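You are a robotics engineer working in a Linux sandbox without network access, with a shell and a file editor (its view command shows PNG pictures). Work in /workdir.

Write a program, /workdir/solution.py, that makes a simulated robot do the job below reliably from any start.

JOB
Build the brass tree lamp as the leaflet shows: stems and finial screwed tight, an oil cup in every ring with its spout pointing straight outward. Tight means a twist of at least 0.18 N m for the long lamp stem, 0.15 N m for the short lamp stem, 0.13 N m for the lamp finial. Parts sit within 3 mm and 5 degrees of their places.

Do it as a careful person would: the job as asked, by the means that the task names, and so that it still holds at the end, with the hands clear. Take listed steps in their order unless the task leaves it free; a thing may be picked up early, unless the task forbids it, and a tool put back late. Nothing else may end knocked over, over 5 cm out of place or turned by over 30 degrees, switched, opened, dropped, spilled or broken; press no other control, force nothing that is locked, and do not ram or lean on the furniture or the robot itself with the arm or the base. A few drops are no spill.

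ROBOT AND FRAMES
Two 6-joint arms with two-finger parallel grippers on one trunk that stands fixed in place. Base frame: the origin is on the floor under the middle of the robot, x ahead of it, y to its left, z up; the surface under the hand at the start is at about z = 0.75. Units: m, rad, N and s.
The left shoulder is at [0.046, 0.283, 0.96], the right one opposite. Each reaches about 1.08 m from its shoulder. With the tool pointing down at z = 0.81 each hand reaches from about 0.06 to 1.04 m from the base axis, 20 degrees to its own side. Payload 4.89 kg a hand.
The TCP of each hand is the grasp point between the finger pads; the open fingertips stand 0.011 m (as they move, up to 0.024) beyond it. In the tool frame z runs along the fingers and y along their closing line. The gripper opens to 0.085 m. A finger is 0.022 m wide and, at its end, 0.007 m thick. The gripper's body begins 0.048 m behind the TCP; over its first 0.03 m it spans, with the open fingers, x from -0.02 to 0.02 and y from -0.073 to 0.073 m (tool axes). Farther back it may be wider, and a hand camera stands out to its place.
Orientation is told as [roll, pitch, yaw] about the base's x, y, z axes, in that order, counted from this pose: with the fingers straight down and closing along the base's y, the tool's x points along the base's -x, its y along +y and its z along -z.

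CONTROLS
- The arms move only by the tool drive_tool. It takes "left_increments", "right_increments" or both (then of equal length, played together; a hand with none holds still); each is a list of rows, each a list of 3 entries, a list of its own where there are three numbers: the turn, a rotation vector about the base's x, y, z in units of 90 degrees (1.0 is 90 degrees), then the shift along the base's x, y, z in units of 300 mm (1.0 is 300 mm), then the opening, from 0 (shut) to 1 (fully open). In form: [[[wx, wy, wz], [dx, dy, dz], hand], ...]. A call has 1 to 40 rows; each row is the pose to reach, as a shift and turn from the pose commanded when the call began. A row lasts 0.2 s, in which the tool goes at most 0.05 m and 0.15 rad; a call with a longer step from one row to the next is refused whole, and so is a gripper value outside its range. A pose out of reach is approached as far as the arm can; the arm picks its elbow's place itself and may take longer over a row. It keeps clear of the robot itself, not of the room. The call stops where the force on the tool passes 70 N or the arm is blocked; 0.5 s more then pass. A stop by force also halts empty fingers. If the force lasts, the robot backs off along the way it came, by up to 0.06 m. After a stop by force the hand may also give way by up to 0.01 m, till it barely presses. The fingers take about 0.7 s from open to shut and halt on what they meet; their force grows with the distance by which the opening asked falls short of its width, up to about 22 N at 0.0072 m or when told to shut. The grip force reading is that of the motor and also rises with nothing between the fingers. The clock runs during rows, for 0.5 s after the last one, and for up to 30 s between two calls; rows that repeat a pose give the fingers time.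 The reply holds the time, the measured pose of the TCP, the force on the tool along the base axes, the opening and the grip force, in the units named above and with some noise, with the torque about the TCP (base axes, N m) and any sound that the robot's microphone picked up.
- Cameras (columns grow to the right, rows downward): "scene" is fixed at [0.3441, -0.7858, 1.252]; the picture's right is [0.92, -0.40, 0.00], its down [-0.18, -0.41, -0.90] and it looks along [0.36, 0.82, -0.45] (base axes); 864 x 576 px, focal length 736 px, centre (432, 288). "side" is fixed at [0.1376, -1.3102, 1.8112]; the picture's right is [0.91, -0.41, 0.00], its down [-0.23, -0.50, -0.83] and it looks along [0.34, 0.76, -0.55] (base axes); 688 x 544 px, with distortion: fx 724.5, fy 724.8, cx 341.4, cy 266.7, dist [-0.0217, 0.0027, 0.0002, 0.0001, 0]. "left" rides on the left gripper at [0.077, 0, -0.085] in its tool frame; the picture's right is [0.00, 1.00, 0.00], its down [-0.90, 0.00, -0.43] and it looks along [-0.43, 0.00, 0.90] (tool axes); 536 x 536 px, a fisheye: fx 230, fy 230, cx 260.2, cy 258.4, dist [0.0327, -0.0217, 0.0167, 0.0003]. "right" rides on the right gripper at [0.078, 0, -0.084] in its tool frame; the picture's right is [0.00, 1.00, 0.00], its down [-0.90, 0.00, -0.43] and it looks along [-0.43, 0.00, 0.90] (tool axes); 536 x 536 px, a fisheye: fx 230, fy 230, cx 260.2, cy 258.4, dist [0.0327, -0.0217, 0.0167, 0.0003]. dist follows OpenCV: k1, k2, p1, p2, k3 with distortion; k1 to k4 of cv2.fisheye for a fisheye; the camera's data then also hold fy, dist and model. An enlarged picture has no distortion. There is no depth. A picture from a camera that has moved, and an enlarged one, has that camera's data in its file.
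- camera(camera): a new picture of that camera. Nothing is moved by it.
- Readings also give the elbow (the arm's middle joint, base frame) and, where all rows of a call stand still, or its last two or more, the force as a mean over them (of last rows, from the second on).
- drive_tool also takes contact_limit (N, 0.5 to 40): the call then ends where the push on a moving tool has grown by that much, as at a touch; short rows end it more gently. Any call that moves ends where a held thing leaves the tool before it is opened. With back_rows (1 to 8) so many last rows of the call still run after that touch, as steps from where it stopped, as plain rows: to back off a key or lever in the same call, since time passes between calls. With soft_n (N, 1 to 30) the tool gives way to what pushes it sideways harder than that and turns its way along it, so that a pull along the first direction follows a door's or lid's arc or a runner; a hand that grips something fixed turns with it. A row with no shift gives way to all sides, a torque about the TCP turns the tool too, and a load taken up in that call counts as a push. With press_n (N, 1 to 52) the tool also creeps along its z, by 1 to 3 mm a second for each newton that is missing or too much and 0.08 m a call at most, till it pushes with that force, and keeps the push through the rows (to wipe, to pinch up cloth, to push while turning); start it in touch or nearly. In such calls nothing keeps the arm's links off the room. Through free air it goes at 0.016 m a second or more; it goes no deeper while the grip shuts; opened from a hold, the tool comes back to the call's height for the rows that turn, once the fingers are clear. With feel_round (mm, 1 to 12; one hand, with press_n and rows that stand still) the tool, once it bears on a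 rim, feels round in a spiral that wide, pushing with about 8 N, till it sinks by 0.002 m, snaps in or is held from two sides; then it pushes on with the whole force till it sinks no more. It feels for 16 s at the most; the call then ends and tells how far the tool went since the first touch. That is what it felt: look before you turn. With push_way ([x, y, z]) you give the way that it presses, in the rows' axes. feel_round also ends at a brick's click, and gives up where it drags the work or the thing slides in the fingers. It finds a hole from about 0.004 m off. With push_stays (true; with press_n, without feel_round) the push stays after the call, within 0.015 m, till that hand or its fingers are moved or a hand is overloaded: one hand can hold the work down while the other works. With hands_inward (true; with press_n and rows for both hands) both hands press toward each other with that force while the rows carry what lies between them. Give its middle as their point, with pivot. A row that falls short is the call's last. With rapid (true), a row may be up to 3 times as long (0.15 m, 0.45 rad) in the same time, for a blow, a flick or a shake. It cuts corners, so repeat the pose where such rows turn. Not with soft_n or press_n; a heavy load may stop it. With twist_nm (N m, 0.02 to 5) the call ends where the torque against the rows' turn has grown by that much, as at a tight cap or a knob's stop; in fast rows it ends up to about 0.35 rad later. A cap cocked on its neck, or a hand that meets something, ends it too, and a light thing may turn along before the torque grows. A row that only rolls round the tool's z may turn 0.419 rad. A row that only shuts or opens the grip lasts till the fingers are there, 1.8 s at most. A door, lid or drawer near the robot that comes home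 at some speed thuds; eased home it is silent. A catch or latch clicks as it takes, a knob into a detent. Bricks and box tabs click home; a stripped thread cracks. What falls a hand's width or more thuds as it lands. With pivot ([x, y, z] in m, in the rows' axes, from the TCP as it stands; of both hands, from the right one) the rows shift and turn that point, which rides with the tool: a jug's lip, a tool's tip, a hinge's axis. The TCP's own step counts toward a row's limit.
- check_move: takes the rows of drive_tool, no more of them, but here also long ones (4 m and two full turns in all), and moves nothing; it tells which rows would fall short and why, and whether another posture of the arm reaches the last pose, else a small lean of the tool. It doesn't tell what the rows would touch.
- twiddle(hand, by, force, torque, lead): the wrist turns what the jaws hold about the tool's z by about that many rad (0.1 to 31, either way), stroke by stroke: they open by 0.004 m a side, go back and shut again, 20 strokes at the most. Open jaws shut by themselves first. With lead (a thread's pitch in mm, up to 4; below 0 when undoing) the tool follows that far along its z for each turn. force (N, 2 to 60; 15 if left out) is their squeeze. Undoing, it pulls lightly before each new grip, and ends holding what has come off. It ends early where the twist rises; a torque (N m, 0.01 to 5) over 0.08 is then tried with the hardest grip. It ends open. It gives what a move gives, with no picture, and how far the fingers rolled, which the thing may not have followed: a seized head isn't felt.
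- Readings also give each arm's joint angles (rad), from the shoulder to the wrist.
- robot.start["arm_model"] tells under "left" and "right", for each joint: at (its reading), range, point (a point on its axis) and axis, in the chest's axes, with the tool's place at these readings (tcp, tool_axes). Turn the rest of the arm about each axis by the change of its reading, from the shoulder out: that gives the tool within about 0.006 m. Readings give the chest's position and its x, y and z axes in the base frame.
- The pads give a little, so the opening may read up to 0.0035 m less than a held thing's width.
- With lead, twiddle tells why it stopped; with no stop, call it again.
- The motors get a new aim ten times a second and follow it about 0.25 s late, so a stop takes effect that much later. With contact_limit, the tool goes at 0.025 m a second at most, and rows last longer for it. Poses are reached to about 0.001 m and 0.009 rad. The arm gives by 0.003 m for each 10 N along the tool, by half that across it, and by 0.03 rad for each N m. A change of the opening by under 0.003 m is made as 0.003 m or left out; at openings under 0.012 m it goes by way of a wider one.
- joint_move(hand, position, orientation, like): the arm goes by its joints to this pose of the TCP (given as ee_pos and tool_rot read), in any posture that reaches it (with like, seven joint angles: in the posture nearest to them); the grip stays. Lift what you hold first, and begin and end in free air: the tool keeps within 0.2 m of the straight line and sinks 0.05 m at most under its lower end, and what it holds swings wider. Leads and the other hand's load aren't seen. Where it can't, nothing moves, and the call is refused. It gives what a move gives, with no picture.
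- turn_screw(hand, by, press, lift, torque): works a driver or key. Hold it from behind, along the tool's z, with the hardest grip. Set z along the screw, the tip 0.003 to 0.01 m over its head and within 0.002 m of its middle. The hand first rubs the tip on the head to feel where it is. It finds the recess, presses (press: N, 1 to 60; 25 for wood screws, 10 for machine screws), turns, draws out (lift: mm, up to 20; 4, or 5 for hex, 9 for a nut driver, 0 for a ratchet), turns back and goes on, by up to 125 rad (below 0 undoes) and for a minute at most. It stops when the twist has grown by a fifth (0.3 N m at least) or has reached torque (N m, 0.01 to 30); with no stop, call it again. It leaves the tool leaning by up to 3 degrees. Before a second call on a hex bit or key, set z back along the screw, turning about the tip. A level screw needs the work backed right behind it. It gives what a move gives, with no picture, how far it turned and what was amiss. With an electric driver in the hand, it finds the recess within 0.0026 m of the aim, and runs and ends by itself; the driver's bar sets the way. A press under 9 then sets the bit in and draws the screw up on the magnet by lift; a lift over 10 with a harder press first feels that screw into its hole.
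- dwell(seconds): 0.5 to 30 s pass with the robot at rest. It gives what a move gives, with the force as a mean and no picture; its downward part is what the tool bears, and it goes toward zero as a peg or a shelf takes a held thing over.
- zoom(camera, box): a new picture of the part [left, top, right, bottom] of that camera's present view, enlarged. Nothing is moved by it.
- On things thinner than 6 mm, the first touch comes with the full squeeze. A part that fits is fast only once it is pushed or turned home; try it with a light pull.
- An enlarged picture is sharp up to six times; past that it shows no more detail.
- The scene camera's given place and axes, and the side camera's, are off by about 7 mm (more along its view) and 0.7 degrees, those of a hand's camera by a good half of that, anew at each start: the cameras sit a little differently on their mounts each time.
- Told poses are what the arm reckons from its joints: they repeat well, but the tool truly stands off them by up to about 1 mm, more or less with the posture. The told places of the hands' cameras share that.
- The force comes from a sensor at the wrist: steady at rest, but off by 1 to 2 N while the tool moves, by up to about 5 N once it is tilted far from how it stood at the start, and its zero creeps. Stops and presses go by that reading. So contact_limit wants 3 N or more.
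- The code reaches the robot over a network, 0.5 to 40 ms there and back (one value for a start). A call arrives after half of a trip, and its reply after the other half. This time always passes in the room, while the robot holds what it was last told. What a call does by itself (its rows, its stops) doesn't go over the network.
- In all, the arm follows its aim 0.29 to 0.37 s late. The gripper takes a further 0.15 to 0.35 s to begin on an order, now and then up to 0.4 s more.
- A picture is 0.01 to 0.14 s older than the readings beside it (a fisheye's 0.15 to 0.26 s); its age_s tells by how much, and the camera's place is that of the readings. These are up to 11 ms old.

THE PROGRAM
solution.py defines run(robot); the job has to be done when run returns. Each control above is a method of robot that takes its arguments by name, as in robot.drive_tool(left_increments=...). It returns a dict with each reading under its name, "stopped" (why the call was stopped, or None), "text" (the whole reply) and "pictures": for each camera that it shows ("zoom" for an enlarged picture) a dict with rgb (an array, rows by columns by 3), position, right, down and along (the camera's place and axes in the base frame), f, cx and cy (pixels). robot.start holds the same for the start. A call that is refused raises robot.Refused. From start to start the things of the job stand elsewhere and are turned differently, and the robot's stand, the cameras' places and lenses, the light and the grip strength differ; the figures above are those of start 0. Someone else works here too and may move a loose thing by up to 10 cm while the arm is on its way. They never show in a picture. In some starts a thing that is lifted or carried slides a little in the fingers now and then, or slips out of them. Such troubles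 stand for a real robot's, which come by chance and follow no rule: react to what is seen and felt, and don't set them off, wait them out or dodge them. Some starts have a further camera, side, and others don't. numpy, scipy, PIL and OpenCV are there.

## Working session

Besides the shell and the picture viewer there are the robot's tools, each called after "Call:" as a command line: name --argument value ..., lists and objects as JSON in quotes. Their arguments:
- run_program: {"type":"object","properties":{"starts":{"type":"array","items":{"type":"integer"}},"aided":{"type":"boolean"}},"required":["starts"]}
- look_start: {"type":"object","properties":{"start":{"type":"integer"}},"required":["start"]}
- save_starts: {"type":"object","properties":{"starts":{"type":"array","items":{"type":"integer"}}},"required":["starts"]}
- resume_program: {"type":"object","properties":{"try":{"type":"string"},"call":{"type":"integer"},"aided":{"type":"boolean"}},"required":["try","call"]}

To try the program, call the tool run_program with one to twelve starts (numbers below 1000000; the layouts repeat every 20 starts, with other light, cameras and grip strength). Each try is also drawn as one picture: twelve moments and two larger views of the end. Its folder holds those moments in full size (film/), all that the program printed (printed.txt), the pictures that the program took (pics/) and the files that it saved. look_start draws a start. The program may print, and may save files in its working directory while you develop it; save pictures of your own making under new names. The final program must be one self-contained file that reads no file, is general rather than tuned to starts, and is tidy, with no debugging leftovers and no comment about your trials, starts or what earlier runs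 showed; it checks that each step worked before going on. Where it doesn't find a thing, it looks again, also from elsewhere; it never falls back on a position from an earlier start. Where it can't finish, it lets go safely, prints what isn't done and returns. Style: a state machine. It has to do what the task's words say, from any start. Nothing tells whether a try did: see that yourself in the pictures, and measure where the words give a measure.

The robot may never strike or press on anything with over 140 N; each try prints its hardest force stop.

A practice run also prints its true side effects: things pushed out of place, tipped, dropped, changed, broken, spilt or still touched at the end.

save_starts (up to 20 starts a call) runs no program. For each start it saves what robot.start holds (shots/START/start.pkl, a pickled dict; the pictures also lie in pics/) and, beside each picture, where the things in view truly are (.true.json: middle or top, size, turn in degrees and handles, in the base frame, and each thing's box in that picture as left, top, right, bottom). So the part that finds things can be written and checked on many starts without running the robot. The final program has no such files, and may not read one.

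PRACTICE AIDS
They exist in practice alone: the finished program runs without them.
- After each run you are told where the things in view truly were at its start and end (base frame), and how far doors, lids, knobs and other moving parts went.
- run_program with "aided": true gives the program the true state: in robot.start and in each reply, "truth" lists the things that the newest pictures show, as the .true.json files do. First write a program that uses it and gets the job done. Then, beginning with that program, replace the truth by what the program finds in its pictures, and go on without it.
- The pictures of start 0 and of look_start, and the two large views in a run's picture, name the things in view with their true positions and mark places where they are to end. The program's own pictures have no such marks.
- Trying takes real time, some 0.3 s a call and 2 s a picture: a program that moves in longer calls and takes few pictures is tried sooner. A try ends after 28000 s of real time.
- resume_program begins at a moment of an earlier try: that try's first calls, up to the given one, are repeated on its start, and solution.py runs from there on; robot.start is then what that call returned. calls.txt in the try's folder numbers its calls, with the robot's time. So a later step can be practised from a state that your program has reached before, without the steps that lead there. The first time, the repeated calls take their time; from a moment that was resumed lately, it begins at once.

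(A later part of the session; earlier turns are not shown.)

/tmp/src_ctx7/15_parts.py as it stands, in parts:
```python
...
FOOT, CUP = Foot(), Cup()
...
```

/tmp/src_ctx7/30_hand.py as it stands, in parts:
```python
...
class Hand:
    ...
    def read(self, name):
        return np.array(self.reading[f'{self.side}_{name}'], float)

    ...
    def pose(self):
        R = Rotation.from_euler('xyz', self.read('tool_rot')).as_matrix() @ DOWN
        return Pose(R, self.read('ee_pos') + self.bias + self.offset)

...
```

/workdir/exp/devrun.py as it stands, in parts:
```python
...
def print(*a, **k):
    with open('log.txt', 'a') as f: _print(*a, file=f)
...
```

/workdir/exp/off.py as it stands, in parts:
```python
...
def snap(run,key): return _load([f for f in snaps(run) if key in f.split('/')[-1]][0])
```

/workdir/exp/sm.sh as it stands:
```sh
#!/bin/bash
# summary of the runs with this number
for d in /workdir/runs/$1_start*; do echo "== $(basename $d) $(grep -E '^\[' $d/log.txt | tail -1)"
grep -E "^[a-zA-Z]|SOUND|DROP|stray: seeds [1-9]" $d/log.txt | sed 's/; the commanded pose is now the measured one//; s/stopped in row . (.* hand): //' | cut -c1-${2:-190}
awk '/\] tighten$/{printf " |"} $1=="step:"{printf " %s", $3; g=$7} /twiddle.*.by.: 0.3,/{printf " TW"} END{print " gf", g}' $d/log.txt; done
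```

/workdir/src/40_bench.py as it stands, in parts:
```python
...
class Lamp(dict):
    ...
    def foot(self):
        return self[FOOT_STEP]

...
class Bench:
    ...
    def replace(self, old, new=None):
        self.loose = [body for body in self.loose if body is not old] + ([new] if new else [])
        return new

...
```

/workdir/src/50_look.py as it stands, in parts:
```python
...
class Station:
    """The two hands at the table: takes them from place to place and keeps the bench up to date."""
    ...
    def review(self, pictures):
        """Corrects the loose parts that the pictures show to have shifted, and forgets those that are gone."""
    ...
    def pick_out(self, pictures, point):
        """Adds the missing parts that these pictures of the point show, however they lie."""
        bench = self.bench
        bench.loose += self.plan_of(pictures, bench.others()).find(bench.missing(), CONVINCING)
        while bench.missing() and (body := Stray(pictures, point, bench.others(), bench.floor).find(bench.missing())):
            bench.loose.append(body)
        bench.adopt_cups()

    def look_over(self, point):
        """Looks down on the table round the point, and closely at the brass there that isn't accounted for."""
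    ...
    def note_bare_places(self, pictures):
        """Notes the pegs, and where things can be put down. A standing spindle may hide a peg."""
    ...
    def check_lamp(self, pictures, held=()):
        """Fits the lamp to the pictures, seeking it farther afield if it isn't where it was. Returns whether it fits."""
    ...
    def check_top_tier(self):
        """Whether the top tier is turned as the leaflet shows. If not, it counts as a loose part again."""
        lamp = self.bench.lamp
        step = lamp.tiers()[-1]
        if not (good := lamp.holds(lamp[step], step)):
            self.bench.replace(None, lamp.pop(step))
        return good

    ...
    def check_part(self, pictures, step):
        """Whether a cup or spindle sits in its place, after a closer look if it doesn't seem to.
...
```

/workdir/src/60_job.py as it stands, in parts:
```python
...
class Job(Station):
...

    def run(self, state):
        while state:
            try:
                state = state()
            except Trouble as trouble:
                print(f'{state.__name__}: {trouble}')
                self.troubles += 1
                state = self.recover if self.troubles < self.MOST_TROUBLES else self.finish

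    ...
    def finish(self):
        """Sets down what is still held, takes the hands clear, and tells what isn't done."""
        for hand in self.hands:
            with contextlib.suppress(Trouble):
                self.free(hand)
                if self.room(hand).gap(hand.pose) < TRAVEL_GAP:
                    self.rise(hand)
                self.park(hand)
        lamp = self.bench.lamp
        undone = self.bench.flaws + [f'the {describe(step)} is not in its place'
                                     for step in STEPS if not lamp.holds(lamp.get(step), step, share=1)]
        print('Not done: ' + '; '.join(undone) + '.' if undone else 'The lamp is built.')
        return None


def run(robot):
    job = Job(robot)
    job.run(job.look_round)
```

```bash
cd /workdir && sed -i 's/        if not (good := lamp.holds(lamp\[step\], step)):/        if not (good := lamp.holds(lamp[step], step, share=0.4)):/' src/50_look.py && grep -n "share=0.4" src/50_look.py && cat src/25_calibrate.py src/27_find.py src/28_stray.py
```

```text
158:        if not (good := lamp.holds(lamp[step], step, share=0.4)):


def calibrate(pictures, foot):
    """Finds the camera's true mount, and the foot, from pictures of the foot taken from all round."""
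    marks = np.array([(0, 0, 5 * MM), (0, 0, FOOT.shoulder)])
    seen = []
    for picture in pictures:
        sight = unit(foot.middle - picture.camera.p)
        depths = [foot.pose.shifted(step) for step in lattice([sight], 30 * MM, 5 * MM)]
        body = search([picture], foot, depths, lattice(picture.camera.R.T[:2], 27 * MM, 1.5 * MM), 1.2 * MM)
        body = refine([picture], body, [0.01, 0.01, 0.01, 0, 0, 0])
        if agreement([picture], body) > 0.5:
            seen.append((picture, picture.project(body.pose(marks))))
    if len(seen) < 4:
        raise Trouble('the foot was not seen well enough to calibrate the camera')
    spread = np.array([6 * MM] * 3 + [0.01] * 3 + [0.02] * 3)

    def arrange(x):
        return [foot.at(foot.pose.shifted(x[6:]))], TOLD_MOUNT @ Pose(rot(x[3:6]), x[:3])

    def misses(x):
        (body,), mount = arrange(x)
        return np.concatenate([x / spread] + [(p.project(body.pose(marks), p.tool @ mount) - pixels).ravel()
                                              for p, pixels in seen])

    rough = least_squares(misses, np.zeros(9), x_scale=spread, loss='soft_l1').x
    pictures = [picture for picture, _ in seen]
    (foot,), mount = arrange(rough + adjust(pictures, lambda x: arrange(rough + x), spread, REACHES))
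    for picture in pictures:
        picture.camera = picture.tool @ mount
    if agreement(pictures, foot) < 0.4:
        raise Trouble('the pictures of the foot do not agree')
    return mount, foot


# ---------------------------------------------------------------- finding things on the table

CELL = 2 * MM
BELIEVABLE, CONVINCING = 0.58, 0.68


def disc(radius):
    return cv2.getStructuringElement(cv2.MORPH_ELLIPSE, (2 * round(radius / CELL) + 1,) * 2)


@functools.cache
def templates(shape, rest):
    """For each turn of a resting shape: its pose, and a filter that answers to its outline from above."""
    count = max(1, math.ceil(rest.period * shape.radius / (7 * MM)))
    half = math.ceil((np.linalg.norm(rest.pose(shape.vertices)[:, :2], axis=1).max() + 10 * MM) / CELL)
    result = []
    for k in range(count):
        pose = upright(np.zeros(3), k * rest.period / count) @ rest.pose
        corners = (pose(shape.vertices)[:, :2] / CELL + half + 0.5) * 4 - 0.5
        fine = fill(np.zeros((8 * half + 4,) * 2, np.float32), corners[shape.triangles])
        inside = cv2.resize(fine, None, fx=0.25, fy=0.25, interpolation=cv2.INTER_AREA)
        around = cv2.dilate(inside, disc(8 * MM)) - inside
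        result.append((pose, inside / inside.sum() - around / around.sum()))
    return result


class Plan:
    """Pictures laid over a level grid between two corners, leaving out what the screens hide."""

    def __init__(self, pictures, low, high, level, screens=()):
        self.pictures, self.screens, self.low, self.level = pictures, list(screens), np.array(low[:2]), level
        x, y = np.meshgrid(*[np.arange(a, b, CELL) for a, b in zip(low[:2], high[:2])])
        self.points = np.dstack([x, y, np.full(x.shape, level)])
        self.brass, self.taken, self.open = {}, np.zeros(x.shape, np.uint8), []
        for picture in pictures:
            covered = picture.silhouette(self.screens + picture.blockers)
            self.open.append(1 - cv2.dilate(covered, np.ones((5, 5))))

    def layer(self, height, image_of):
        """The mean of the pictures' values in each cell at this height, and how many see the cell."""
        total, seen = np.zeros((2, *self.points.shape[:2]), np.float32)
        for picture, visible in zip(self.pictures, map(np.float32, self.open)):
            pixels = picture.project(self.points + height * Z).clip(-9, 9999).astype(np.float32)
            total += cv2.remap(image_of(picture) * visible, pixels, None, cv2.INTER_LINEAR)
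            seen += cv2.remap(visible, pixels, None, cv2.INTER_LINEAR)
        return total / np.maximum(seen, 0.5), seen

    def cells(self, points):
        """Rows and columns of the cells under these points."""
        cell = np.round((points[..., :2] - self.low) / CELL).astype(int)
        return cell[..., 1].clip(0, self.points.shape[0] - 1), cell[..., 0].clip(0, self.points.shape[1] - 1)

    def candidates(self, shape, rest, most):
        """The likeliest places of a shape resting this way."""
        if rest.height not in self.brass:
            self.brass[rest.height] = self.layer(rest.height, lambda picture: picture.brass)[0]
        brass = self.brass[rest.height] * (1 - self.taken)
        turns = templates(shape, rest)
        answers = np.array([cv2.filter2D(brass, -1, kernel, borderType=cv2.BORDER_CONSTANT) for _, kernel in turns])
        best = answers.max(0)
        rows, columns = np.nonzero((best > 0.33) & (best == cv2.dilate(best, disc(14 * MM))))
        for k in np.argsort(-best[rows, columns])[:most]:
            pose = turns[np.argmax(answers[:, rows[k], columns[k]])][0]
            yield Body(shape, pose.shifted(self.points[rows[k], columns[k]]))

    def views_of(self, body):
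        """The pictures that show the body best."""
        def worth(k):
            picture = self.pictures[k]
            pixels = picture.project(body.skin[::20])[None].clip(-9, 9999).astype(np.float32)
            shown = cv2.remap(self.open[k], pixels, None, cv2.INTER_LINEAR).mean()
            return shown ** 3 * picture.pixels_per_metre(body.middle) * (shown > 0.4)
        return [self.pictures[k] for k in sorted(range(len(self.pictures)), key=worth)[::-1][:3] if worth(k)]

    def find(self, wanted, least):
        """Bodies for as many of the wanted shapes as the pictures bear out. Large ones are sought first."""
        found = []
        for group in (TIERS, [CUP], SPINDLES):
            trials = []
            for shape in (s for s in group if wanted[s] > 0):
                for rest in shape.rests:
                    for body in self.candidates(shape, rest, wanted[shape] + len(group)):
                        views, others = self.views_of(body), self.screens + found
                        body = fit_resting(views, body, others)
                        trials.append((merit(views, body, others), body))
            for worth, body in sorted(trials, key=lambda trial: -trial[0]):
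                if worth > least and sum(b.shape is body.shape for b in found) < wanted[body.shape]:
                    if self.taken[self.cells(body.skin)].mean() < 0.25:
                        self.taken[self.cells(body.skin)] = 1
                        self.taken = cv2.morphologyEx(self.taken, cv2.MORPH_CLOSE, disc(CELL))
                        found.append(body)
        return found


def fit_resting(pictures, body, others, reach=3 * MM):
    """The body at its best pose on its support, within about this reach of where it is."""
    turns = [0] if body.shape not in TIERS and body.pose.tilt < 20 * DEG else np.arange(-2, 3)
    poses = [body.pose.turned(Z * k * reach / 2 / body.shape.radius, body.pose.p) for k in turns]
    body = search(pictures, body, poses, lattice([X, Y], reach, 1 * MM), 1 * MM, others)
    if body.shape is CUP:
        body = find_spout(pictures, refine(pictures, body, [3 * MM, 3 * MM, 0, 0, 0, 0], others, REACHES[1:4]), others)
    return refine(pictures, body, [3 * MM, 3 * MM, 0, 0, 0, 0.1], others, about=body.pose.p)


def find_spout(pictures, cup, others):
    """The cup turned about its own axis as the pictures show it: sought all round, then finely."""
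    for turns, shifts in ((np.arange(0, 360, 6), np.zeros((1, 3))), (np.arange(-9, 10, 1.5), lattice([X, Y], 1 * MM, 0.5 * MM))):
        cup = search(pictures, cup, [cup.pose.turned(cup.pose.axis * turn * DEG) for turn in turns], shifts, 0.7 * MM, others)
    return cup


def find_arms(pictures, tier, span, others):
    """The turn about its own axis, up to span either way, with which a tier matches the pictures best."""
    turns, shifts = lattice([1], span, 0.7 * MM / tier.shape.reach), lattice([X, Y], 1 * MM, 0.5 * MM)
    return max(turns, key=lambda turn: slide(pictures, tier.at(tier.pose.turned(tier.pose.axis * turn)), shifts, 0.7 * MM, others).max())


class Specks:
    def __init__(self, skin):
        self.skin = skin


def find_specks(plan, mat):
    """The pegs and whatever else is on the mat but isn't among the plan's screens."""
    busy, seen = plan.layer(4 * MM, lambda p: np.sqrt(((p.slopes * p.SLOPE_STEP) ** 2).sum((0, 3))))
    inside = within(plan.points, mat).astype(np.uint8)
    for body in plan.screens:
        inside[plan.cells(body.skin)] = 0
    return Specks(plan.points[(busy > 7) & (seen > 0.9) & (cv2.erode(inside, disc(10 * MM)) > 0)] + 6 * MM * Z)


def within(points, box, margin=0.0):
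    return ((points[..., :2] > box[0] + margin) & (points[..., :2] < box[1] - margin)).all(-1)


def find_mat(plan):
    """The near right and far left corners of the mat: the box in which most of what is seen has its colour."""
    def best_run(votes):
        total = np.cumsum(np.r_[0, votes])
        end = np.argmax(total - np.minimum.accumulate(total))
        return slice(np.argmin(total[:end + 1]), end)

    mat, seen = plan.layer(0, lambda picture: picture.mat)
    votes, rows = np.where(seen > 0.5, mat - 0.5, -0.01), slice(None)
    for _ in range(3):
        columns = best_run(votes[rows].sum(0))
        rows = best_run(votes[:, columns].sum(1))
    if min(rows.stop - rows.start, columns.stop - columns.start) * CELL < 0.2:
        raise Trouble('the mat was not seen')
    return plan.points[[rows.start, rows.stop - 1], [columns.start, columns.stop - 1], :2]


def find_leaflet(plan):
    """The leaflet: where its lower part is paper and the strip around that isn't."""
    width, up = LEAFLET_SIZE[0] * MM / 2, unit(np.insert(LEAFLET_TOP, 1, 0))
    rim = [(side, height) for side in (-1, 1) for height in (0.01, 0.03, 0.06, 0.09)]
    inside, outside = (np.array([Y * y + up * gap for y in np.linspace(-0.9, 0.9, 9) * width] +
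                                [Y * side * (width - gap) + up * height for side, height in rim])
                       for gap in (0.014, -0.014))
    places, best = plan.points[::4, ::4].reshape(-1, 3), (0.3, None)
    papers = [cv2.blur(picture.paper.astype(np.float32), (9, 9)) for picture in plan.pictures]
    for yaw in np.arange(-45, 46, 3) * DEG:
        points = places[:, None] + np.concatenate([inside, outside]) @ rot(Z * yaw).T
        total, seen = 0, 0
        for picture, paper in zip(plan.pictures, papers):
            pixels = picture.project(points).clip(-9, 9999).astype(np.float32)
            total, seen = total + cv2.remap(paper, pixels, None, cv2.INTER_LINEAR), seen + picture.holds(pixels, 0)
        paper_in, paper_out = np.split(total / np.maximum(seen, 1), 2, axis=1)
        scores = (paper_in * (1 - paper_out)).mean(1)
        if scores.max() > best[0]:
            best = scores.max(), upright(places[np.argmax(scores)], yaw)
    if best[1] is None:
        raise Trouble('the leaflet was not seen')
    return fit_leaflet(plan.pictures, best[1])


def fit_leaflet(pictures, pose):
    reaches = np.array([10, 8, 6, 4, 3, 2]) * MM
    board = refine(pictures, Body(LEAFLET, pose), [0.01, 0.01, 0, 0, 0, 0.05], reaches=reaches, about=pose.p)
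    return Body(LEAFLET_WITH_STAND, board.pose)


def fit_held(picture, held, others):
    """A part in the fingers at its best pose. It may have turned, slid along the pads or swung between them."""
    if held.shape in TIERS:
        held = held.at(held.pose.turned(held.pose.axis * find_arms([picture], held, 20 * DEG, others)))
    tool, pinch = picture.tool, held.pose(Z * held.shape.hold.height)
    spread = [3 * MM, 0.3 * MM, 3 * MM, 1.5 * DEG, 6 * DEG, 3 * DEG]
    poses = [held.pose.turned(tool.R[:, 1] * turn, pinch) for turn in np.arange(-24, 25, 4) * DEG]
    slid = search([picture], held, poses, lattice([tool.R[:, 0], tool.axis], 9 * MM, 1 * MM), 0.8 * MM, others)
    held, slid = (refine([picture], body, spread, others, REACHES[1:], pinch, tool.R) for body in (held, slid))
    return slid if agreement([picture], slid, others) > agreement([picture], held, others) + 0.02 else held


def fit_seated(pictures, body, others):
    """A cup or spindle on the lamp at its best pose. It may point another way or stand high, if that fits clearly better."""
    astray = find_spout(pictures, body, others) if body.shape is CUP else body
    astray = search(pictures, astray, [astray.pose], np.linspace(0 * Z, 7 * MM * Z, 15), 0.7 * MM, others)
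    spread = [1 * MM, 1 * MM, 1 * MM, 1 * DEG, 1 * DEG, 5 * DEG * (body.shape is CUP)]
    body, astray = (refine(pictures, start, spread, others, REACHES[1:], start.pose.p) for start in (body, astray))
    return astray if agreement(pictures, astray, others) > agreement(pictures, body, others) + 0.02 else body


# ---------------------------------------------------------------- finding a part that has fallen

class Stray:
    """The largest lump of brass that the known bodies don't account for, in pictures of a point from several sides."""
    WAYS = np.array([heading(k * math.pi / 8)[:2] for k in range(16)]).T

    def __init__(self, pictures, point, known, floor):
        self.pictures, self.known, self.floor, self.random = pictures, known, floor, np.random.default_rng(0)
        self.views, patches = [], []
        points = self.random.uniform((*(point[:2] - 0.16), floor(point) - 0.01), (*(point[:2] + 0.16), point[2] + 0.2), (600000, 3))
        votes = np.zeros(len(points))
        for picture in pictures:
            scale, brass, fingers = picture.pixels_per_metre(point), picture.brass > 0.55, picture.silhouette(picture.blockers)
            new = brass & (distance_to(picture.silhouette(known) | fingers) > 1.5 * MM * scale)
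            patches.append(cv2.connectedComponents(cv2.erode(new.astype(np.uint8), np.ones((3, 3))))[1])
            self.views.append([picture, scale, np.pad(distance_to(brass | fingers)[1:-1, 1:-1], 1)])
            pixels = picture.project(points)
            votes += (look_up(patches[-1], pixels) > 0) * picture.holds(pixels) - look_up(self.views[-1][2], pixels)
        points = points[votes > 1.5]
        self.seeds = points[max(cKDTree(points).query_ball_point(points, 15 * MM), key=len, default=[])]
        for view, picture, labels in zip(self.views, pictures, patches):
            hit = look_up(labels, picture.project(self.seeds))
            view.append((np.argwhere(np.isin(labels, hit[hit > 0]))[:, ::-1] @ self.WAYS).max(0, initial=-1e4))

    def misfit(self, clouds):
        """For each cloud of points: how far it lies off the brass or under the floor, and the lump outside of it."""
        squares = np.maximum(self.floor(clouds) - clouds[..., 2], 0).max(1) ** 2
        for picture, scale, off_brass, extent in self.views:
            pixels = picture.project(clouds).astype(np.float32)
            for misses in (look_up(off_brass, pixels), extent - (self.WAYS.T @ pixels.transpose(0, 2, 1)).max(2)):
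                squares += ((misses / scale).clip(0, 12 * MM) ** 2).mean(1)
        return squares

    def guesses(self, shape):
        """Distinct poses that match the shape to the lump, the best first; random ones are improved and thinned."""
        random, skin = self.random, shape.skin - shape.middle
        skin = np.concatenate([skin[np.unique(np.argmax(skin @ random.normal(size=(3, 200)), 0))][::2], random.choice(skin, 40)])

        def rated(turns, middles):
            return turns, middles, self.misfit(skin @ turns.transpose(0, 2, 1) + middles[:, None])

        turns = Rotation.from_quat(random.normal(size=(3000, 4))).as_matrix()
        offsets = np.einsum('nij,nj->ni', turns, random.choice(skin, len(turns)))
        turns, middles, misfits = rated(turns, random.choice(self.seeds, len(turns)) - offsets)
        for count, rounds, step in ((1500, 20, 8 * MM), (600, 40, 4 * MM), (250, 60, 2 * MM), (100, 60, 1 * MM)):
            turns, middles, misfits = (values[np.argsort(misfits)[:count]] for values in (turns, middles, misfits))
            for _ in range(rounds):
                shift, turn = random.normal(0, step, (2, count, 3)) * random.random((2, count, 1))
                trial = rated(rot(2 * turn / shape.radius) @ turns, middles + shift)
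                better = trial[2] < misfits
                turns[better], middles[better], misfits[better] = (values[better] for values in trial)
        poses = []
        for k in np.argsort(misfits):
            pose = Pose(turns[k], middles[k] - turns[k] @ shape.middle)
            if all(np.linalg.norm(pose.p - other.p) + angle_between(pose.axis, other.axis) * shape.radius > 8 * MM
                   for other in poses):
                poses.append(pose)
        return poses

    def fitted(self, body):
        spread = [3 * MM] * 3 + [0.15] * 3
        body = search(self.pictures, body, [body.pose], lattice([X, Y, Z], 3 * MM, 1 * MM), 1 * MM, self.known)
        body = refine(self.pictures, body, spread, self.known, np.array([3, 3, 2, 2, 1.5, 1]) * MM)
        if body.shape is CUP:
            body = find_spout(self.pictures, body, self.known)
        return refine(self.pictures, body, spread, self.known)

    def find(self, shapes):
        """The lump as a body of one of these shapes, or None."""
        if len(self.seeds) < 8:
            return None
        bodies = [self.fitted(Body(shape, pose)) for shape in shapes for pose in self.guesses(shape)[:6]]
        worths = [merit(self.pictures, body, self.known) for body in bodies]
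        return bodies[np.argmax(worths)] if max(worths, default=0) > CONVINCING else None


def look_up(image, pixels):
    """The image's values at these pixels, or at the nearest ones on its border."""
    u, v = (np.clip(pixels[..., k] + 0.5, 0, image.shape[1 - k] - 1).astype(np.int32) for k in (0, 1))
    return image.ravel().take(v * image.shape[1] + u)
```

```bash
cd /workdir && python3 - <<'E'
def sub(f, a, b):
    s = open(f).read(); assert s.count(a) == 1, (f, a, s.count(a)); open(f, 'w').write(s.replace(a, b))
sub('src/60_job.py', '''    def run(self, state):
        while state:
            try:
                state = state()
            except Trouble as trouble:
''', '''    def run(self, state):
        """Goes from state to state. A fit that breaks down in its arithmetic is a trouble like any other."""
        while state:
            try:
                state = state()
            except (Trouble, ValueError) as trouble:
''')
sub('src/60_job.py', "with contextlib.suppress(Trouble):", "with contextlib.suppress(Trouble, ValueError):")
E
cat > exp/r4.py <<'E'
exec(open('/workdir/exp/off.py').read())
import traceback
job, name, n = snap('036_start4149', '0268_choose')
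Station.look = lambda *a: []
job.bench.loose.pop()
p = job.bench.lamp.foot.pose.p
cup = next(s for s in job.bench.lamp if s.shape is CUP)
for label, f in dict(check_lamp=lambda: job.check_lamp([]), review=lambda: job.review([]), pick=lambda: job.pick_out([], p), over=lambda: job.look_over(p),
                     part=lambda: job.check_part([], cup), lamp=job.look_over_lamp, search=job.search, survey=job.survey, bare=lambda: job.note_bare_places([])).items():
    try: print(label, f())
    except Trouble as t: print(label, 'Trouble', t)
    except Exception: traceback.print_exc()
E
python3 exp/r4.py 2>&1 | tail -30; ./build.sh exp/devrun.py
```

```text
    seated oil cup off [0. 0. 0.] tilt 0.0 turn 0.0 agr 0.00
    lamp: shift [0. 0. 0.] yaws [-0.1 42.3] agr [0. 0. 0. 0.]
    lamp: shift [0. 0. 0.] yaws [-30.2  -2.8] agr [0. 0. 0. 0.]
    lamp: shift [0. 0. 0.] yaws [-30.2  -2.8] agr [0. 0. 0. 0.]
    seated oil cup off [0. 0. 0.] tilt 0.0 turn 0.0 agr 0.00
    plan: []
    stray: seeds 0 views 0 None 0s
    seated oil cup off [0. 0. 0.] tilt 0.0 turn 0.0 agr 0.00
    lamp: shift [0. 0. 0.] yaws [-0.1 42.3] agr [0. 0. 0. 0.]
    lamp: shift [0. 0. 0.] yaws [-30.2  -2.8] agr [0. 0. 0. 0.]
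    lamp: shift [0. 0. 0.] yaws [-30.2  -2.8] agr [0. 0. 0. 0.]
    seated oil cup off [0. 0. 0.] tilt 0.0 turn 0.0 agr 0.00
    plan: []
    stray: seeds 0 views 0 None 0s
    seated oil cup off [0. 0. 0.] tilt 0.0 turn 0.0 agr 0.00
    lamp: shift [0. 0. 0.] yaws [-0.1 42.3] agr [0. 0. 0. 0.]
    lamp: shift [0. 0. 0.] yaws [-30.2  -2.8] agr [0. 0. 0. 0.]
    lamp: shift [0. 0. 0.] yaws [-30.2  -2.8] agr [0. 0. 0. 0.]
    seated oil cup off [0. 0. 0.] tilt 0.0 turn 0.0 agr 0.00
    plan: []
    stray: seeds 0 views 0 None 0s
    seated oil cup off [0. 0. 0.] tilt 0.0 turn 0.0 agr 0.00
    lamp: shift [0. 0. 0.] yaws [-0.1 42.3] agr [0. 0. 0. 0.]
    lamp: shift [0. 0. 0.] yaws [-30.2  -2.8] agr [0. 0. 0. 0.]
    lamp: shift [0. 0. 0.] yaws [-30.2  -2.8] agr [0. 0. 0. 0.]
    seated oil cup off [0. 0. 0.] tilt 0.0 turn 0.0 agr 0.00
    plan: []
    stray: seeds 0 views 0 None 0s
lamp None
bare None
```

```bash
cd /workdir && python3 exp/r4.py 2>&1 | grep -v "^    "; rm -f log.txt; du -sh runs; df -h /workdir | tail -1
```

```text
Traceback (most recent call last):
  File "/workdir/exp/r4.py", line 10, in <module>
  File "<string>", line 76, in state
AttributeError: 'NoneType' object has no attribute 'n'
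Traceback (most recent call last):
  File "/workdir/exp/r4.py", line 10, in <module>
  File "<string>", line 76, in state
AttributeError: 'NoneType' object has no attribute 'n'
check_lamp False
review None
pick None
over None
part False
lamp None
bare None
9.2G	runs
/dev/vda        252G   11G   71G  14% /
```

Call:
run_program --starts '[5000,5021,5042,5066,5088,5111,5133,5154]' --aided true

```text
start 5000: the program ran to its end; ended at 1786 s after 535 calls; force stops 0; side effects: none; picture: runs/037_start5000/film.png
truly, at the start (base frame, m): lamp foot middle [0.67, 0.05, 0.81], turned -90.0 degrees; oil cup middle [0.575, -0.109, 0.772], turned -90.0 degrees; oil cup middle [0.575, -0.184, 0.772], turned -90.0 degrees; oil cup middle [0.575, -0.259, 0.772], turned -90.0 degrees; large lamp tier middle [0.65, 0.355, 0.767], turned 0.0 degrees; oil cup middle [0.649, -0.109, 0.772], turned -90.0 degrees; oil cup middle [0.649, -0.184, 0.772], turned -90.0 degrees; medium lamp tier middle [0.81, 0.215, 0.767], turned -70.0 degrees; oil cup middle [0.575, -0.334, 0.772], turned -90.0 degrees; oil cup middle [0.649, -0.259, 0.772], turned -90.0 degrees; oil cup middle [0.649, -0.334, 0.772], turned -90.0 degrees; oil cup middle [0.723, -0.109, 0.772], turned -90.0 degrees; small lamp tier middle [0.841, 0.398, 0.767], turned -75.0 degrees; oil cup middle [0.723, -0.184, 0.772], turned -90.0 degrees; oil cup middle [0.723, -0.259, 0.772], turned -90.0 degrees; oil cup middle [0.723, -0.334, 0.772], turned -90.0 degrees
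truly, at the end (base frame, m): lamp foot middle [0.67, 0.05, 0.81], turned -90.0 degrees; oil cup middle [0.624, 0.13, 0.85], turned 120.0 degrees; oil cup middle [0.625, -0.03, 0.85], turned -120.0 degrees; oil cup middle [0.622, 0.097, 0.936], turned 135.0 degrees; large lamp tier middle [0.671, 0.051, 0.842], turned -30.0 degrees; oil cup middle [0.763, 0.051, 0.85], turned 1.0 degrees; oil cup middle [0.645, 0.006, 1.004], turned -121.0 degrees; medium lamp tier middle [0.671, 0.05, 0.928], turned -90.0 degrees; oil cup middle [0.722, 0.049, 1.004], turned 0.0 degrees; oil cup middle [0.717, -0.028, 0.85], turned -60.0 degrees; oil cup middle [0.622, 0.001, 0.936], turned -135.0 degrees; oil cup middle [0.715, 0.131, 0.85], turned 61.0 degrees; small lamp tier middle [0.683, 0.05, 0.996], turned -90.0 degrees; oil cup middle [0.579, 0.05, 0.85], turned 180.0 degrees; oil cup middle [0.719, 0.098, 0.936], turned 45.0 degrees; oil cup middle [0.72, 0.001, 0.936], turned -44.0 degrees

start 5021: the program ran to its end; ended at 1632 s after 474 calls; force stops 0; side effects: none; picture: runs/037_start5021/film.png
truly, at the start (base frame, m): lamp foot middle [0.67, 0.05, 0.81], turned -90.0 degrees; oil cup middle [0.575, -0.109, 0.772], turned -90.0 degrees; oil cup middle [0.575, -0.184, 0.772], turned -90.0 degrees; oil cup middle [0.575, -0.259, 0.772], turned -90.0 degrees; large lamp tier middle [0.65, 0.355, 0.767], turned 0.0 degrees; oil cup middle [0.649, -0.109, 0.772], turned -90.0 degrees; oil cup middle [0.649, -0.184, 0.772], turned -90.0 degrees; medium lamp tier middle [0.81, 0.215, 0.767], turned -70.0 degrees; oil cup middle [0.575, -0.334, 0.772], turned -90.0 degrees; oil cup middle [0.649, -0.259, 0.772], turned -90.0 degrees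; oil cup middle [0.649, -0.334, 0.772], turned -90.0 degrees; oil cup middle [0.723, -0.109, 0.772], turned -90.0 degrees; small lamp tier middle [0.841, 0.398, 0.767], turned -75.0 degrees; oil cup middle [0.723, -0.184, 0.772], turned -90.0 degrees; oil cup middle [0.723, -0.259, 0.772], turned -90.0 degrees; oil cup middle [0.723, -0.334, 0.772], turned -90.0 degrees
truly, at the end (base frame, m): lamp foot middle [0.67, 0.05, 0.81], turned -90.0 degrees; oil cup middle [0.624, 0.128, 0.85], turned 120.0 degrees; oil cup middle [0.716, -0.031, 0.85], turned -60.0 degrees; oil cup middle [0.622, 0.001, 0.936], turned -136.0 degrees; large lamp tier middle [0.67, 0.049, 0.842], turned -30.0 degrees; oil cup middle [0.763, 0.049, 0.85], turned 0.0 degrees; oil cup middle [0.578, 0.049, 0.85], turned 180.0 degrees; medium lamp tier middle [0.671, 0.049, 0.928], turned -91.0 degrees; oil cup middle [0.645, 0.006, 1.004], turned -121.0 degrees; oil cup middle [0.72, 0.097, 0.936], turned 45.0 degrees; oil cup middle [0.722, 0.049, 1.004], turned 0.0 degrees; oil cup middle [0.716, 0.129, 0.85], turned 60.0 degrees; small lamp tier middle [0.682, 0.049, 0.996], turned -90.0 degrees; oil cup middle [0.625, -0.03, 0.85], turned -120.0 degrees; oil cup middle [0.623, 0.098, 0.936], turned 134.0 degrees; oil cup middle [0.646, 0.094, 1.004], turned 120.0 degrees

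start 5042: the program ran to its end; ended at 2041 s after 575 calls; force stops 0; side effects: none; picture: runs/037_start5042/film.png
truly, at the start (base frame, m): lamp foot middle [0.72, 0.1, 0.81], turned -90.0 degrees; oil cup middle [0.625, -0.059, 0.772], turned -90.0 degrees; oil cup middle [0.625, -0.134, 0.772], turned -90.0 degrees; oil cup middle [0.625, -0.209, 0.772], turned -90.0 degrees; large lamp tier middle [0.7, 0.405, 0.767], turned 0.0 degrees; oil cup middle [0.699, -0.059, 0.772], turned -90.0 degrees; oil cup middle [0.699, -0.134, 0.772], turned -90.0 degrees; medium lamp tier middle [0.86, 0.265, 0.767], turned -70.0 degrees; oil cup middle [0.625, -0.284, 0.772], turned -90.0 degrees; oil cup middle [0.699, -0.209, 0.772], turned -90.0 degrees; oil cup middle [0.699, -0.284, 0.772], turned -90.0 degrees; oil cup middle [0.773, -0.059, 0.772], turned -90.0 degrees; small lamp tier middle [0.891, 0.448, 0.767], turned -75.0 degrees; oil cup middle [0.773, -0.134, 0.772], turned -90.0 degrees; oil cup middle [0.773, -0.209, 0.772], turned -90.0 degrees; oil cup middle [0.773, -0.284, 0.772], turned -90.0 degrees
truly, at the end (base frame, m): lamp foot middle [0.72, 0.1, 0.81], turned -90.0 degrees; oil cup middle [0.767, 0.179, 0.85], turned 60.0 degrees; oil cup middle [0.674, 0.02, 0.85], turned -120.0 degrees; oil cup middle [0.672, 0.147, 0.936], turned 135.0 degrees; large lamp tier middle [0.721, 0.1, 0.842], turned -30.0 degrees; oil cup middle [0.813, 0.099, 0.85], turned -1.0 degrees; oil cup middle [0.675, 0.179, 0.85], turned 120.0 degrees; medium lamp tier middle [0.72, 0.1, 0.928], turned -90.0 degrees; oil cup middle [0.771, 0.099, 1.004], turned -1.0 degrees; oil cup middle [0.767, 0.02, 0.85], turned -60.0 degrees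; oil cup middle [0.672, 0.052, 0.936], turned -135.0 degrees; oil cup middle [0.694, 0.055, 1.004], turned -120.0 degrees; small lamp tier middle [0.732, 0.099, 0.996], turned -90.0 degrees; oil cup middle [0.629, 0.1, 0.85], turned 180.0 degrees; oil cup middle [0.768, 0.147, 0.936], turned 45.0 degrees; oil cup middle [0.768, 0.051, 0.936], turned -45.0 degrees

start 5066: the program ran to its end; ended at 1623 s after 460 calls; force stops 0; side effects: none; picture: runs/037_start5066/film.png
truly, at the start (base frame, m): lamp foot middle [0.67, 0.05, 0.81], turned -90.0 degrees; oil cup middle [0.575, -0.109, 0.772], turned -90.0 degrees; oil cup middle [0.575, -0.184, 0.772], turned -90.0 degrees; oil cup middle [0.575, -0.259, 0.772], turned -90.0 degrees; large lamp tier middle [0.65, 0.355, 0.767], turned 0.0 degrees; oil cup middle [0.649, -0.109, 0.772], turned -90.0 degrees; oil cup middle [0.649, -0.184, 0.772], turned -90.0 degrees; medium lamp tier middle [0.81, 0.215, 0.767], turned -70.0 degrees; oil cup middle [0.575, -0.334, 0.772], turned -90.0 degrees; oil cup middle [0.649, -0.259, 0.772], turned -90.0 degrees; oil cup middle [0.649, -0.334, 0.772], turned -90.0 degrees; oil cup middle [0.723, -0.109, 0.772], turned -90.0 degrees; small lamp tier middle [0.841, 0.398, 0.767], turned -75.0 degrees; oil cup middle [0.723, -0.184, 0.772], turned -90.0 degrees; oil cup middle [0.723, -0.259, 0.772], turned -90.0 degrees; oil cup middle [0.723, -0.334, 0.772], turned -90.0 degrees
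truly, at the end (base frame, m): lamp foot middle [0.67, 0.049, 0.81], turned -90.0 degrees; oil cup middle [0.624, 0.129, 0.85], turned 120.0 degrees; oil cup middle [0.716, -0.032, 0.85], turned -61.0 degrees; oil cup middle [0.623, 0.001, 0.936], turned -136.0 degrees; large lamp tier middle [0.67, 0.049, 0.842], turned -30.0 degrees; oil cup middle [0.762, 0.048, 0.85], turned 0.0 degrees; oil cup middle [0.577, 0.05, 0.85], turned 179.0 degrees; medium lamp tier middle [0.67, 0.049, 0.928], turned -90.0 degrees; oil cup middle [0.644, 0.093, 1.004], turned 120.0 degrees; oil cup middle [0.719, 0.097, 0.936], turned 45.0 degrees; oil cup middle [0.719, 0.0, 0.936], turned -44.0 degrees; oil cup middle [0.716, 0.128, 0.85], turned 59.0 degrees; small lamp tier middle [0.682, 0.048, 0.996], turned -90.0 degrees; oil cup middle [0.623, -0.031, 0.85], turned -121.0 degrees; oil cup middle [0.623, 0.097, 0.936], turned 135.0 degrees; oil cup middle [0.721, 0.049, 1.004], turned 0.0 degrees

start 5088: the program ran to its end; ended at 1772 s after 544 calls; force stops 0; side effects: none; picture: runs/037_start5088/film.png
truly, at the start (base frame, m): lamp foot middle [0.72, 0.0, 0.81], turned -90.0 degrees; oil cup middle [0.625, -0.159, 0.772], turned -90.0 degrees; oil cup middle [0.625, -0.234, 0.772], turned -90.0 degrees; oil cup middle [0.625, -0.309, 0.772], turned -90.0 degrees; large lamp tier middle [0.7, 0.305, 0.767], turned 0.0 degrees; oil cup middle [0.699, -0.159, 0.772], turned -90.0 degrees; oil cup middle [0.699, -0.234, 0.772], turned -90.0 degrees; medium lamp tier middle [0.86, 0.165, 0.767], turned -70.0 degrees; oil cup middle [0.625, -0.384, 0.772], turned -90.0 degrees; oil cup middle [0.699, -0.309, 0.772], turned -90.0 degrees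; oil cup middle [0.699, -0.384, 0.772], turned -90.0 degrees; oil cup middle [0.773, -0.159, 0.772], turned -90.0 degrees; small lamp tier middle [0.891, 0.348, 0.767], turned -75.0 degrees; oil cup middle [0.772, -0.236, 0.772], turned -94.0 degrees; oil cup middle [0.773, -0.309, 0.772], turned -90.0 degrees; oil cup middle [0.773, -0.384, 0.772], turned -90.0 degrees
truly, at the end (base frame, m): lamp foot middle [0.72, 0.0, 0.81], turned -90.0 degrees; oil cup middle [0.767, 0.08, 0.85], turned 60.0 degrees; oil cup middle [0.767, -0.08, 0.85], turned -61.0 degrees; oil cup middle [0.672, -0.048, 0.936], turned -136.0 degrees; large lamp tier middle [0.721, 0.0, 0.842], turned -30.0 degrees; oil cup middle [0.813, -0.001, 0.85], turned 0.0 degrees; oil cup middle [0.629, 0.001, 0.85], turned 180.0 degrees; medium lamp tier middle [0.721, 0.0, 0.928], turned -91.0 degrees; oil cup middle [0.696, 0.045, 1.004], turned 120.0 degrees; oil cup middle [0.771, 0.048, 0.936], turned 44.0 degrees; oil cup middle [0.769, -0.049, 0.936], turned -46.0 degrees; oil cup middle [0.675, 0.081, 0.85], turned 119.0 degrees; small lamp tier middle [0.733, 0.0, 0.996], turned -91.0 degrees; oil cup middle [0.675, -0.079, 0.85], turned -120.0 degrees; oil cup middle [0.674, 0.049, 0.936], turned 134.0 degrees; oil cup middle [0.771, -0.001, 1.004], turned 0.0 degrees

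start 5111: the program ran to its end; ended at 1578 s after 459 calls; force stops 0; side effects: none; picture: runs/037_start5111/film.png
truly, at the start (base frame, m): lamp foot middle [0.67, 0.05, 0.81], turned -90.0 degrees; oil cup middle [0.575, -0.109, 0.772], turned -90.0 degrees; oil cup middle [0.575, -0.184, 0.772], turned -90.0 degrees; oil cup middle [0.575, -0.259, 0.772], turned -90.0 degrees; large lamp tier middle [0.65, 0.355, 0.767], turned 0.0 degrees; oil cup middle [0.649, -0.109, 0.772], turned -90.0 degrees; oil cup middle [0.649, -0.184, 0.772], turned -90.0 degrees; medium lamp tier middle [0.81, 0.215, 0.767], turned -70.0 degrees; oil cup middle [0.575, -0.334, 0.772], turned -90.0 degrees; oil cup middle [0.649, -0.259, 0.772], turned -90.0 degrees; oil cup middle [0.649, -0.334, 0.772], turned -90.0 degrees; oil cup middle [0.723, -0.109, 0.772], turned -90.0 degrees; small lamp tier middle [0.841, 0.398, 0.767], turned -75.0 degrees; oil cup middle [0.723, -0.184, 0.772], turned -90.0 degrees; oil cup middle [0.723, -0.259, 0.772], turned -90.0 degrees; oil cup middle [0.723, -0.334, 0.772], turned -90.0 degrees
truly, at the end (base frame, m): lamp foot middle [0.67, 0.05, 0.81], turned -90.0 degrees; oil cup middle [0.624, 0.13, 0.85], turned 120.0 degrees; oil cup middle [0.716, -0.029, 0.85], turned -60.0 degrees; oil cup middle [0.622, 0.001, 0.936], turned -135.0 degrees; large lamp tier middle [0.67, 0.05, 0.842], turned -30.0 degrees; oil cup middle [0.762, 0.051, 0.85], turned 0.0 degrees; oil cup middle [0.578, 0.05, 0.85], turned -180.0 degrees; medium lamp tier middle [0.67, 0.05, 0.928], turned -90.0 degrees; oil cup middle [0.645, 0.007, 1.004], turned -121.0 degrees; oil cup middle [0.719, 0.099, 0.936], turned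 45.0 degrees; oil cup middle [0.719, 0.002, 0.936], turned -45.0 degrees; oil cup middle [0.717, 0.129, 0.85], turned 60.0 degrees; small lamp tier middle [0.682, 0.05, 0.996], turned -90.0 degrees; oil cup middle [0.624, -0.029, 0.85], turned -120.0 degrees; oil cup middle [0.623, 0.099, 0.936], turned 135.0 degrees; oil cup middle [0.721, 0.05, 1.004], turned -1.0 degrees

start 5133: the program ran to its end; ended at 1521 s after 502 calls; force stops 0; side effects: none; picture: runs/037_start5133/film.png
truly, at the start (base frame, m): lamp foot middle [0.72, 0.035, 0.81], turned -165.0 degrees; oil cup middle [0.575, -0.109, 0.772], turned -90.0 degrees; oil cup middle [0.575, -0.184, 0.772], turned -90.0 degrees; oil cup middle [0.575, -0.259, 0.772], turned -90.0 degrees; large lamp tier middle [0.65, 0.355, 0.767], turned 0.0 degrees; oil cup middle [0.649, -0.109, 0.772], turned -90.0 degrees; oil cup middle [0.649, -0.184, 0.772], turned -90.0 degrees; medium lamp tier middle [0.81, 0.215, 0.767], turned -70.0 degrees; oil cup middle [0.575, -0.334, 0.772], turned -90.0 degrees; oil cup middle [0.649, -0.259, 0.772], turned -90.0 degrees; oil cup middle [0.649, -0.334, 0.772], turned -90.0 degrees; oil cup middle [0.723, -0.109, 0.772], turned -90.0 degrees; small lamp tier middle [0.841, 0.398, 0.767], turned -75.0 degrees; oil cup middle [0.723, -0.184, 0.772], turned -90.0 degrees; oil cup middle [0.723, -0.259, 0.772], turned -90.0 degrees; oil cup middle [0.723, -0.334, 0.772], turned -90.0 degrees
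truly, at the end (base frame, m): lamp foot middle [0.72, 0.035, 0.81], turned -165.0 degrees; oil cup middle [0.675, 0.115, 0.85], turned 120.0 degrees; oil cup middle [0.766, -0.045, 0.85], turned -60.0 degrees; oil cup middle [0.671, -0.013, 0.936], turned -136.0 degrees; large lamp tier middle [0.721, 0.035, 0.842], turned -30.0 degrees; oil cup middle [0.767, 0.114, 0.85], turned 60.0 degrees; oil cup middle [0.674, -0.045, 0.85], turned -120.0 degrees; medium lamp tier middle [0.72, 0.034, 0.928], turned -91.0 degrees; oil cup middle [0.575, -0.334, 0.772], turned -90.0 degrees; oil cup middle [0.672, 0.083, 0.936], turned 134.0 degrees; oil cup middle [0.649, -0.334, 0.772], turned -90.0 degrees; oil cup middle [0.812, 0.035, 0.85], turned -1.0 degrees; small lamp tier middle [0.732, 0.035, 0.996], turned -91.0 degrees; oil cup middle [0.628, 0.035, 0.85], turned 179.0 degrees; oil cup middle [0.769, 0.082, 0.936], turned 44.0 degrees; oil cup middle [0.768, -0.016, 0.936], turned -46.0 degrees

start 5154: the program ran to its end; ended at 1742 s after 531 calls; force stops 0; side effects: none; picture: runs/037_start5154/film.png
truly, at the start (base frame, m): lamp foot middle [0.67, 0.0, 0.81], turned -90.0 degrees; oil cup middle [0.575, -0.159, 0.772], turned -90.0 degrees; oil cup middle [0.575, -0.234, 0.772], turned -90.0 degrees; oil cup middle [0.575, -0.309, 0.772], turned -90.0 degrees; large lamp tier middle [0.65, 0.305, 0.767], turned 0.0 degrees; oil cup middle [0.649, -0.159, 0.772], turned -90.0 degrees; oil cup middle [0.649, -0.234, 0.772], turned -90.0 degrees; medium lamp tier middle [0.81, 0.165, 0.767], turned -70.0 degrees; oil cup middle [0.575, -0.384, 0.772], turned -90.0 degrees; oil cup middle [0.649, -0.309, 0.772], turned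 -90.0 degrees; oil cup middle [0.649, -0.384, 0.772], turned -90.0 degrees; oil cup middle [0.723, -0.159, 0.772], turned -90.0 degrees; small lamp tier middle [0.841, 0.348, 0.767], turned -75.0 degrees; oil cup middle [0.723, -0.234, 0.772], turned -90.0 degrees; oil cup middle [0.723, -0.309, 0.772], turned -90.0 degrees; oil cup middle [0.723, -0.384, 0.772], turned -90.0 degrees
truly, at the end (base frame, m): lamp foot middle [0.67, 0.0, 0.81], turned -90.0 degrees; oil cup middle [0.625, 0.08, 0.85], turned 120.0 degrees; oil cup middle [0.714, -0.08, 0.85], turned -61.0 degrees; oil cup middle [0.621, -0.047, 0.936], turned -136.0 degrees; large lamp tier middle [0.67, 0.0, 0.842], turned -31.0 degrees; oil cup middle [0.762, 0.0, 0.85], turned 0.0 degrees; oil cup middle [0.577, 0.001, 0.85], turned 180.0 degrees; medium lamp tier middle [0.67, 0.0, 0.928], turned -91.0 degrees; oil cup middle [0.646, 0.044, 1.004], turned 119.0 degrees; oil cup middle [0.719, 0.048, 0.936], turned 43.0 degrees; oil cup middle [0.717, -0.049, 0.936], turned -46.0 degrees; oil cup middle [0.717, 0.08, 0.85], turned 60.0 degrees; small lamp tier middle [0.682, 0.0, 0.996], turned -91.0 degrees; oil cup middle [0.623, -0.079, 0.85], turned -121.0 degrees; oil cup middle [0.623, 0.05, 0.936], turned 134.0 degrees; oil cup middle [0.72, -0.001, 1.004], turned -1.0 degrees
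```

```bash
cd /workdir; exp/sm.sh 037; python3 exp/tq.py 'runs/037*/log.txt' | grep -E "None|start"
```

```text
== 037_start5000 [531 t=1751 cpu=240] finish
lift: the right hand was stopped: the held thing left the tool
    stray: seeds 328 views 4 ('oil cup', array([ 0.672, -0.188,  0.772]), 'tilt 56 agr 0.64 like 0.95') 6s
The lamp is built.
JUDGE [('lamp f', -90.0, 0, 0.81), ('large ', -30.0, 0, 0.842), ('medium', -90.0, 0, 0.928), ('small ', -90.0, 0, 0.996)]
JUDGE cups 12 6:0/0/0 6:1/0/0 6:1/1/0 6:2/0/0 6:1/1/0 6:1/0/0 4:1/0/0 4:1/0/0 4:1/0/0 4:2/1/0 3:1/-1/0 3:2/0/0
 | TW | TW | TW gf 
== 037_start5021 [470 t=1597 cpu=213] finish
The lamp is built.
JUDGE [('lamp f', -90.0, 0, 0.81), ('large ', -30.0, 0, 0.842), ('medium', -91.0, 0, 0.928), ('small ', -90.0, 0, 0.996)]
JUDGE cups 12 6:2/0/0 6:1/0/0 6:1/0/0 6:1/0/0 6:1/0/0 6:1/0/0 4:2/0/0 4:1/1/0 4:1/0/0 3:1/-1/0 3:2/0/0 3:1/0/0
 | TW | TW 0.19 | TW 0.16 gf 22
== 037_start5042 [571 t=2006 cpu=317] finish
    #146 SOUND ['heard: thud']
carry: the left hand was stopped: the held thing left the tool
lift: the right hand was stopped: the held thing left the tool
approach: the oil cup is not where it was
lift: the left hand was stopped: the held thing left the tool
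    stray: seeds 19 views 5 None 7s
    stray: seeds 329 views 4 ('oil cup', array([ 0.677, -0.11 ,  0.778]), 'tilt 56 agr 0.69 like 0.95') 3s
The lamp is built.
JUDGE [('lamp f', -90.0, 0, 0.81), ('large ', -30.0, 0, 0.842), ('medium', -90.0, 0, 0.928), ('small ', -90.0, 0, 0.996)]
JUDGE cups 12 6:1/0/0 6:0/0/0 6:1/-1/0 6:1/0/0 6:1/0/0 6:1/0/0 4:1/0/0 4:0/0/0 4:1/0/0 4:1/0/0 3:1/-1/0 3:2/0/0
 | TW | TW | TW gf 
== 037_start5066 [456 t=1588 cpu=202] finish
The lamp is built.
JUDGE [('lamp f', -90.0, 0, 0.81), ('large ', -30.0, 0, 0.842), ('medium', -90.0, 0, 0.928), ('small ', -90.0, 0, 0.996)]
JUDGE cups 12 6:0/0/0 6:1/-1/0 6:1/0/0 6:1/-1/0 6:1/-1/0 6:1/-1/0 4:1/-1/0 4:1/0/0 4:1/1/0 4:1/0/0 3:1/0/0 3:1/0/0
 | TW | TW | TW gf 
== 037_start5088 [540 t=1737 cpu=235] finish
approach: the oil cup is not where it was
The lamp is built.
JUDGE [('lamp f', -90.0, 0, 0.81), ('large ', -30.0, 0, 0.842), ('medium', -91.0, 0, 0.928), ('small ', -91.0, 0, 0.996)]
JUDGE cups 12 6:1/0/0 6:1/-1/0 6:1/0/0 6:2/0/0 6:1/-1/0 6:1/0/0 4:1/0/0 4:2/0/0 4:2/0/0 4:1/0/0 3:1/1/0 3:1/1/0
 | TW | TW | TW 0.03 0.05 0.01 0.01 0.03 0.03 0.02 0.02 0.03 0.03 0.02 0.02 0.03 0.02 TW 0.04 0.03 0.02 0.03 0.03 0.01 0.05 0.02 0.03 0.05 0.07 0.06 0.09 0.12 TW gf 21
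== 037_start5111 [455 t=1543 cpu=218] finish
The lamp is built.
JUDGE [('lamp f', -90.0, 0, 0.81), ('large ', -30.0, 0, 0.842), ('medium', -90.0, 0, 0.928), ('small ', -90.0, 0, 0.996)]
JUDGE cups 12 6:0/0/0 6:1/0/0 6:1/0/0 6:0/0/0 6:1/0/0 6:1/0/0 4:1/0/0 4:1/0/0 4:1/0/0 4:1/0/0 3:1/-1/0 3:1/-1/0
 | TW | TW | TW gf 
== 037_start5133 [497 t=1512 cpu=273] finish
grasp: the fingers touched something on their way to the lamp finial
grasp: the fingers touched something on their way to the lamp finial
grasp: the fingers touched something on their way to the lamp finial
grasp: the fingers touched something on their way to the lamp finial
grasp: the fingers touched something on their way to the lamp finial
grasp: the fingers touched something on their way to the lamp finial
grasp: the fingers touched something on their way to the lamp finial
grasp: the fingers touched something on their way to the lamp finial
grasp: the fingers touched something on their way to the lamp finial
grasp: the fingers touched something on their way to the lamp finial
grasp: the fingers touched something on their way to the lamp finial
grasp: the fingers touched something on their way to the lamp finial
grasp: the fingers touched something on their way to the lamp finial
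grasp: the fingers touched something on their way to the lamp finial
grasp: the fingers touched something on their way to the lamp finial
grasp: the fingers touched something on their way to the lamp finial
grasp: the fingers touched something on their way to the lamp finial
grasp: the fingers touched something on their way to the lamp finial
grasp: the fingers touched something on their way to the lamp finial
grasp: the fingers touched something on their way to the lamp finial
grasp: the fingers touched something on their way to the lamp finial
grasp: the fingers touched something on their way to the lamp finial
grasp: the fingers touched something on their way to the lamp finial
grasp: the fingers touched something on their way to the lamp finial
grasp: the fingers touched something on their way to the lamp finial
grasp: the fingers touched something on their way to the lamp finial
grasp: the fingers touched something on their way to the lamp finial
grasp: the fingers touched something on their way to the lamp finial
grasp: the fingers touched something on their way to the lamp finial
grasp: the fingers touched something on their way to the lamp finial
grasp: the fingers touched something on their way to the lamp finial
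grasp: the fingers touched something on their way to the lamp finial
grasp: the fingers touched something on their way to the lamp finial
grasp: the fingers touched something on their way to the lamp finial
grasp: the fingers touched something on their way to the lamp finial
grasp: the fingers touched something on their way to the lamp finial
grasp: the fingers touched something on their way to the lamp finial
grasp: the fingers touched something on their way to the lamp finial
grasp: the fingers touched something on their way to the lamp finial
grasp: the fingers touched something on their way to the lamp finial
Not done: the lamp finial is not in its place; the oil cup 1 of the small lamp tier is not in its place; the oil cup 2 of the small lamp tier is not in its place; the oil cup 3 of the small 
JUDGE [('lamp f', -165.0, 0, 0.81), ('large ', -30.0, 0, 0.842), ('medium', -91.0, 0, 0.928), ('small ', -91.0, 0, 0.996)]
JUDGE cups 12 6:1/0/0 6:0/0/0 6:1/0/0 6:0/0/0 6:315/30/0 6:300/30/0 6:0/-1/0 6:0/-1/0 4:1/0/0 4:1/0/0 4:0/0/0 4:2/0/0
 | TW | TW gf 
== 037_start5154 [527 t=1707 cpu=218] finish
approach: the long lamp stem is not where it was
The lamp is built.
JUDGE [('lamp f', -90.0, 0, 0.81), ('large ', -31.0, 0, 0.842), ('medium', -91.0, 0, 0.928), ('small ', -91.0, 0, 0.996)]
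JUDGE cups 12 6:1/1/0 6:1/0/0 6:2/1/0 6:1/1/0 6:1/1/0 6:1/0/0 4:0/0/0 4:1/-1/0 4:0/0/0 4:1/0/0 3:0/0/0 3:0/0/0
 | TW | TW 0.26 | TW gf 42
037_start5000
037_start5021
    short  seat TW(0.23,None,0.297,1) z-0.01 0.19 gf22 => [-0.1 -0.3]
    lamp f seat TW(0.20,None,0.297,1) z-0.03 0.16 gf22 => [ 0.1 -0.1 -0.6]
037_start5042
037_start5066
037_start5088
    lamp f seat TW(0.20,None,0.297,1) z0.02 0.03 0.05 0.01 0.01 0.03 0.03 0.02 0.02 0.03 0.03 0.02 0.02 0.03 0.02 TW(0.20,None,0.297,1) z0.01 0.04 0.03 0.02 0.03 0.03 0.01 0.05 0.02 0.03 0.05 0.07 0.06 0.09 0.12 TW(0.20,ok,0.0,2) gf21 => [ 0.  -0.1 -0.5]
037_start5111
037_start5133
037_start5154
    short  seat TW(0.23,None,0.297,1) z-0.01 0.26 gf42 => [ 0.  -0.2]
```

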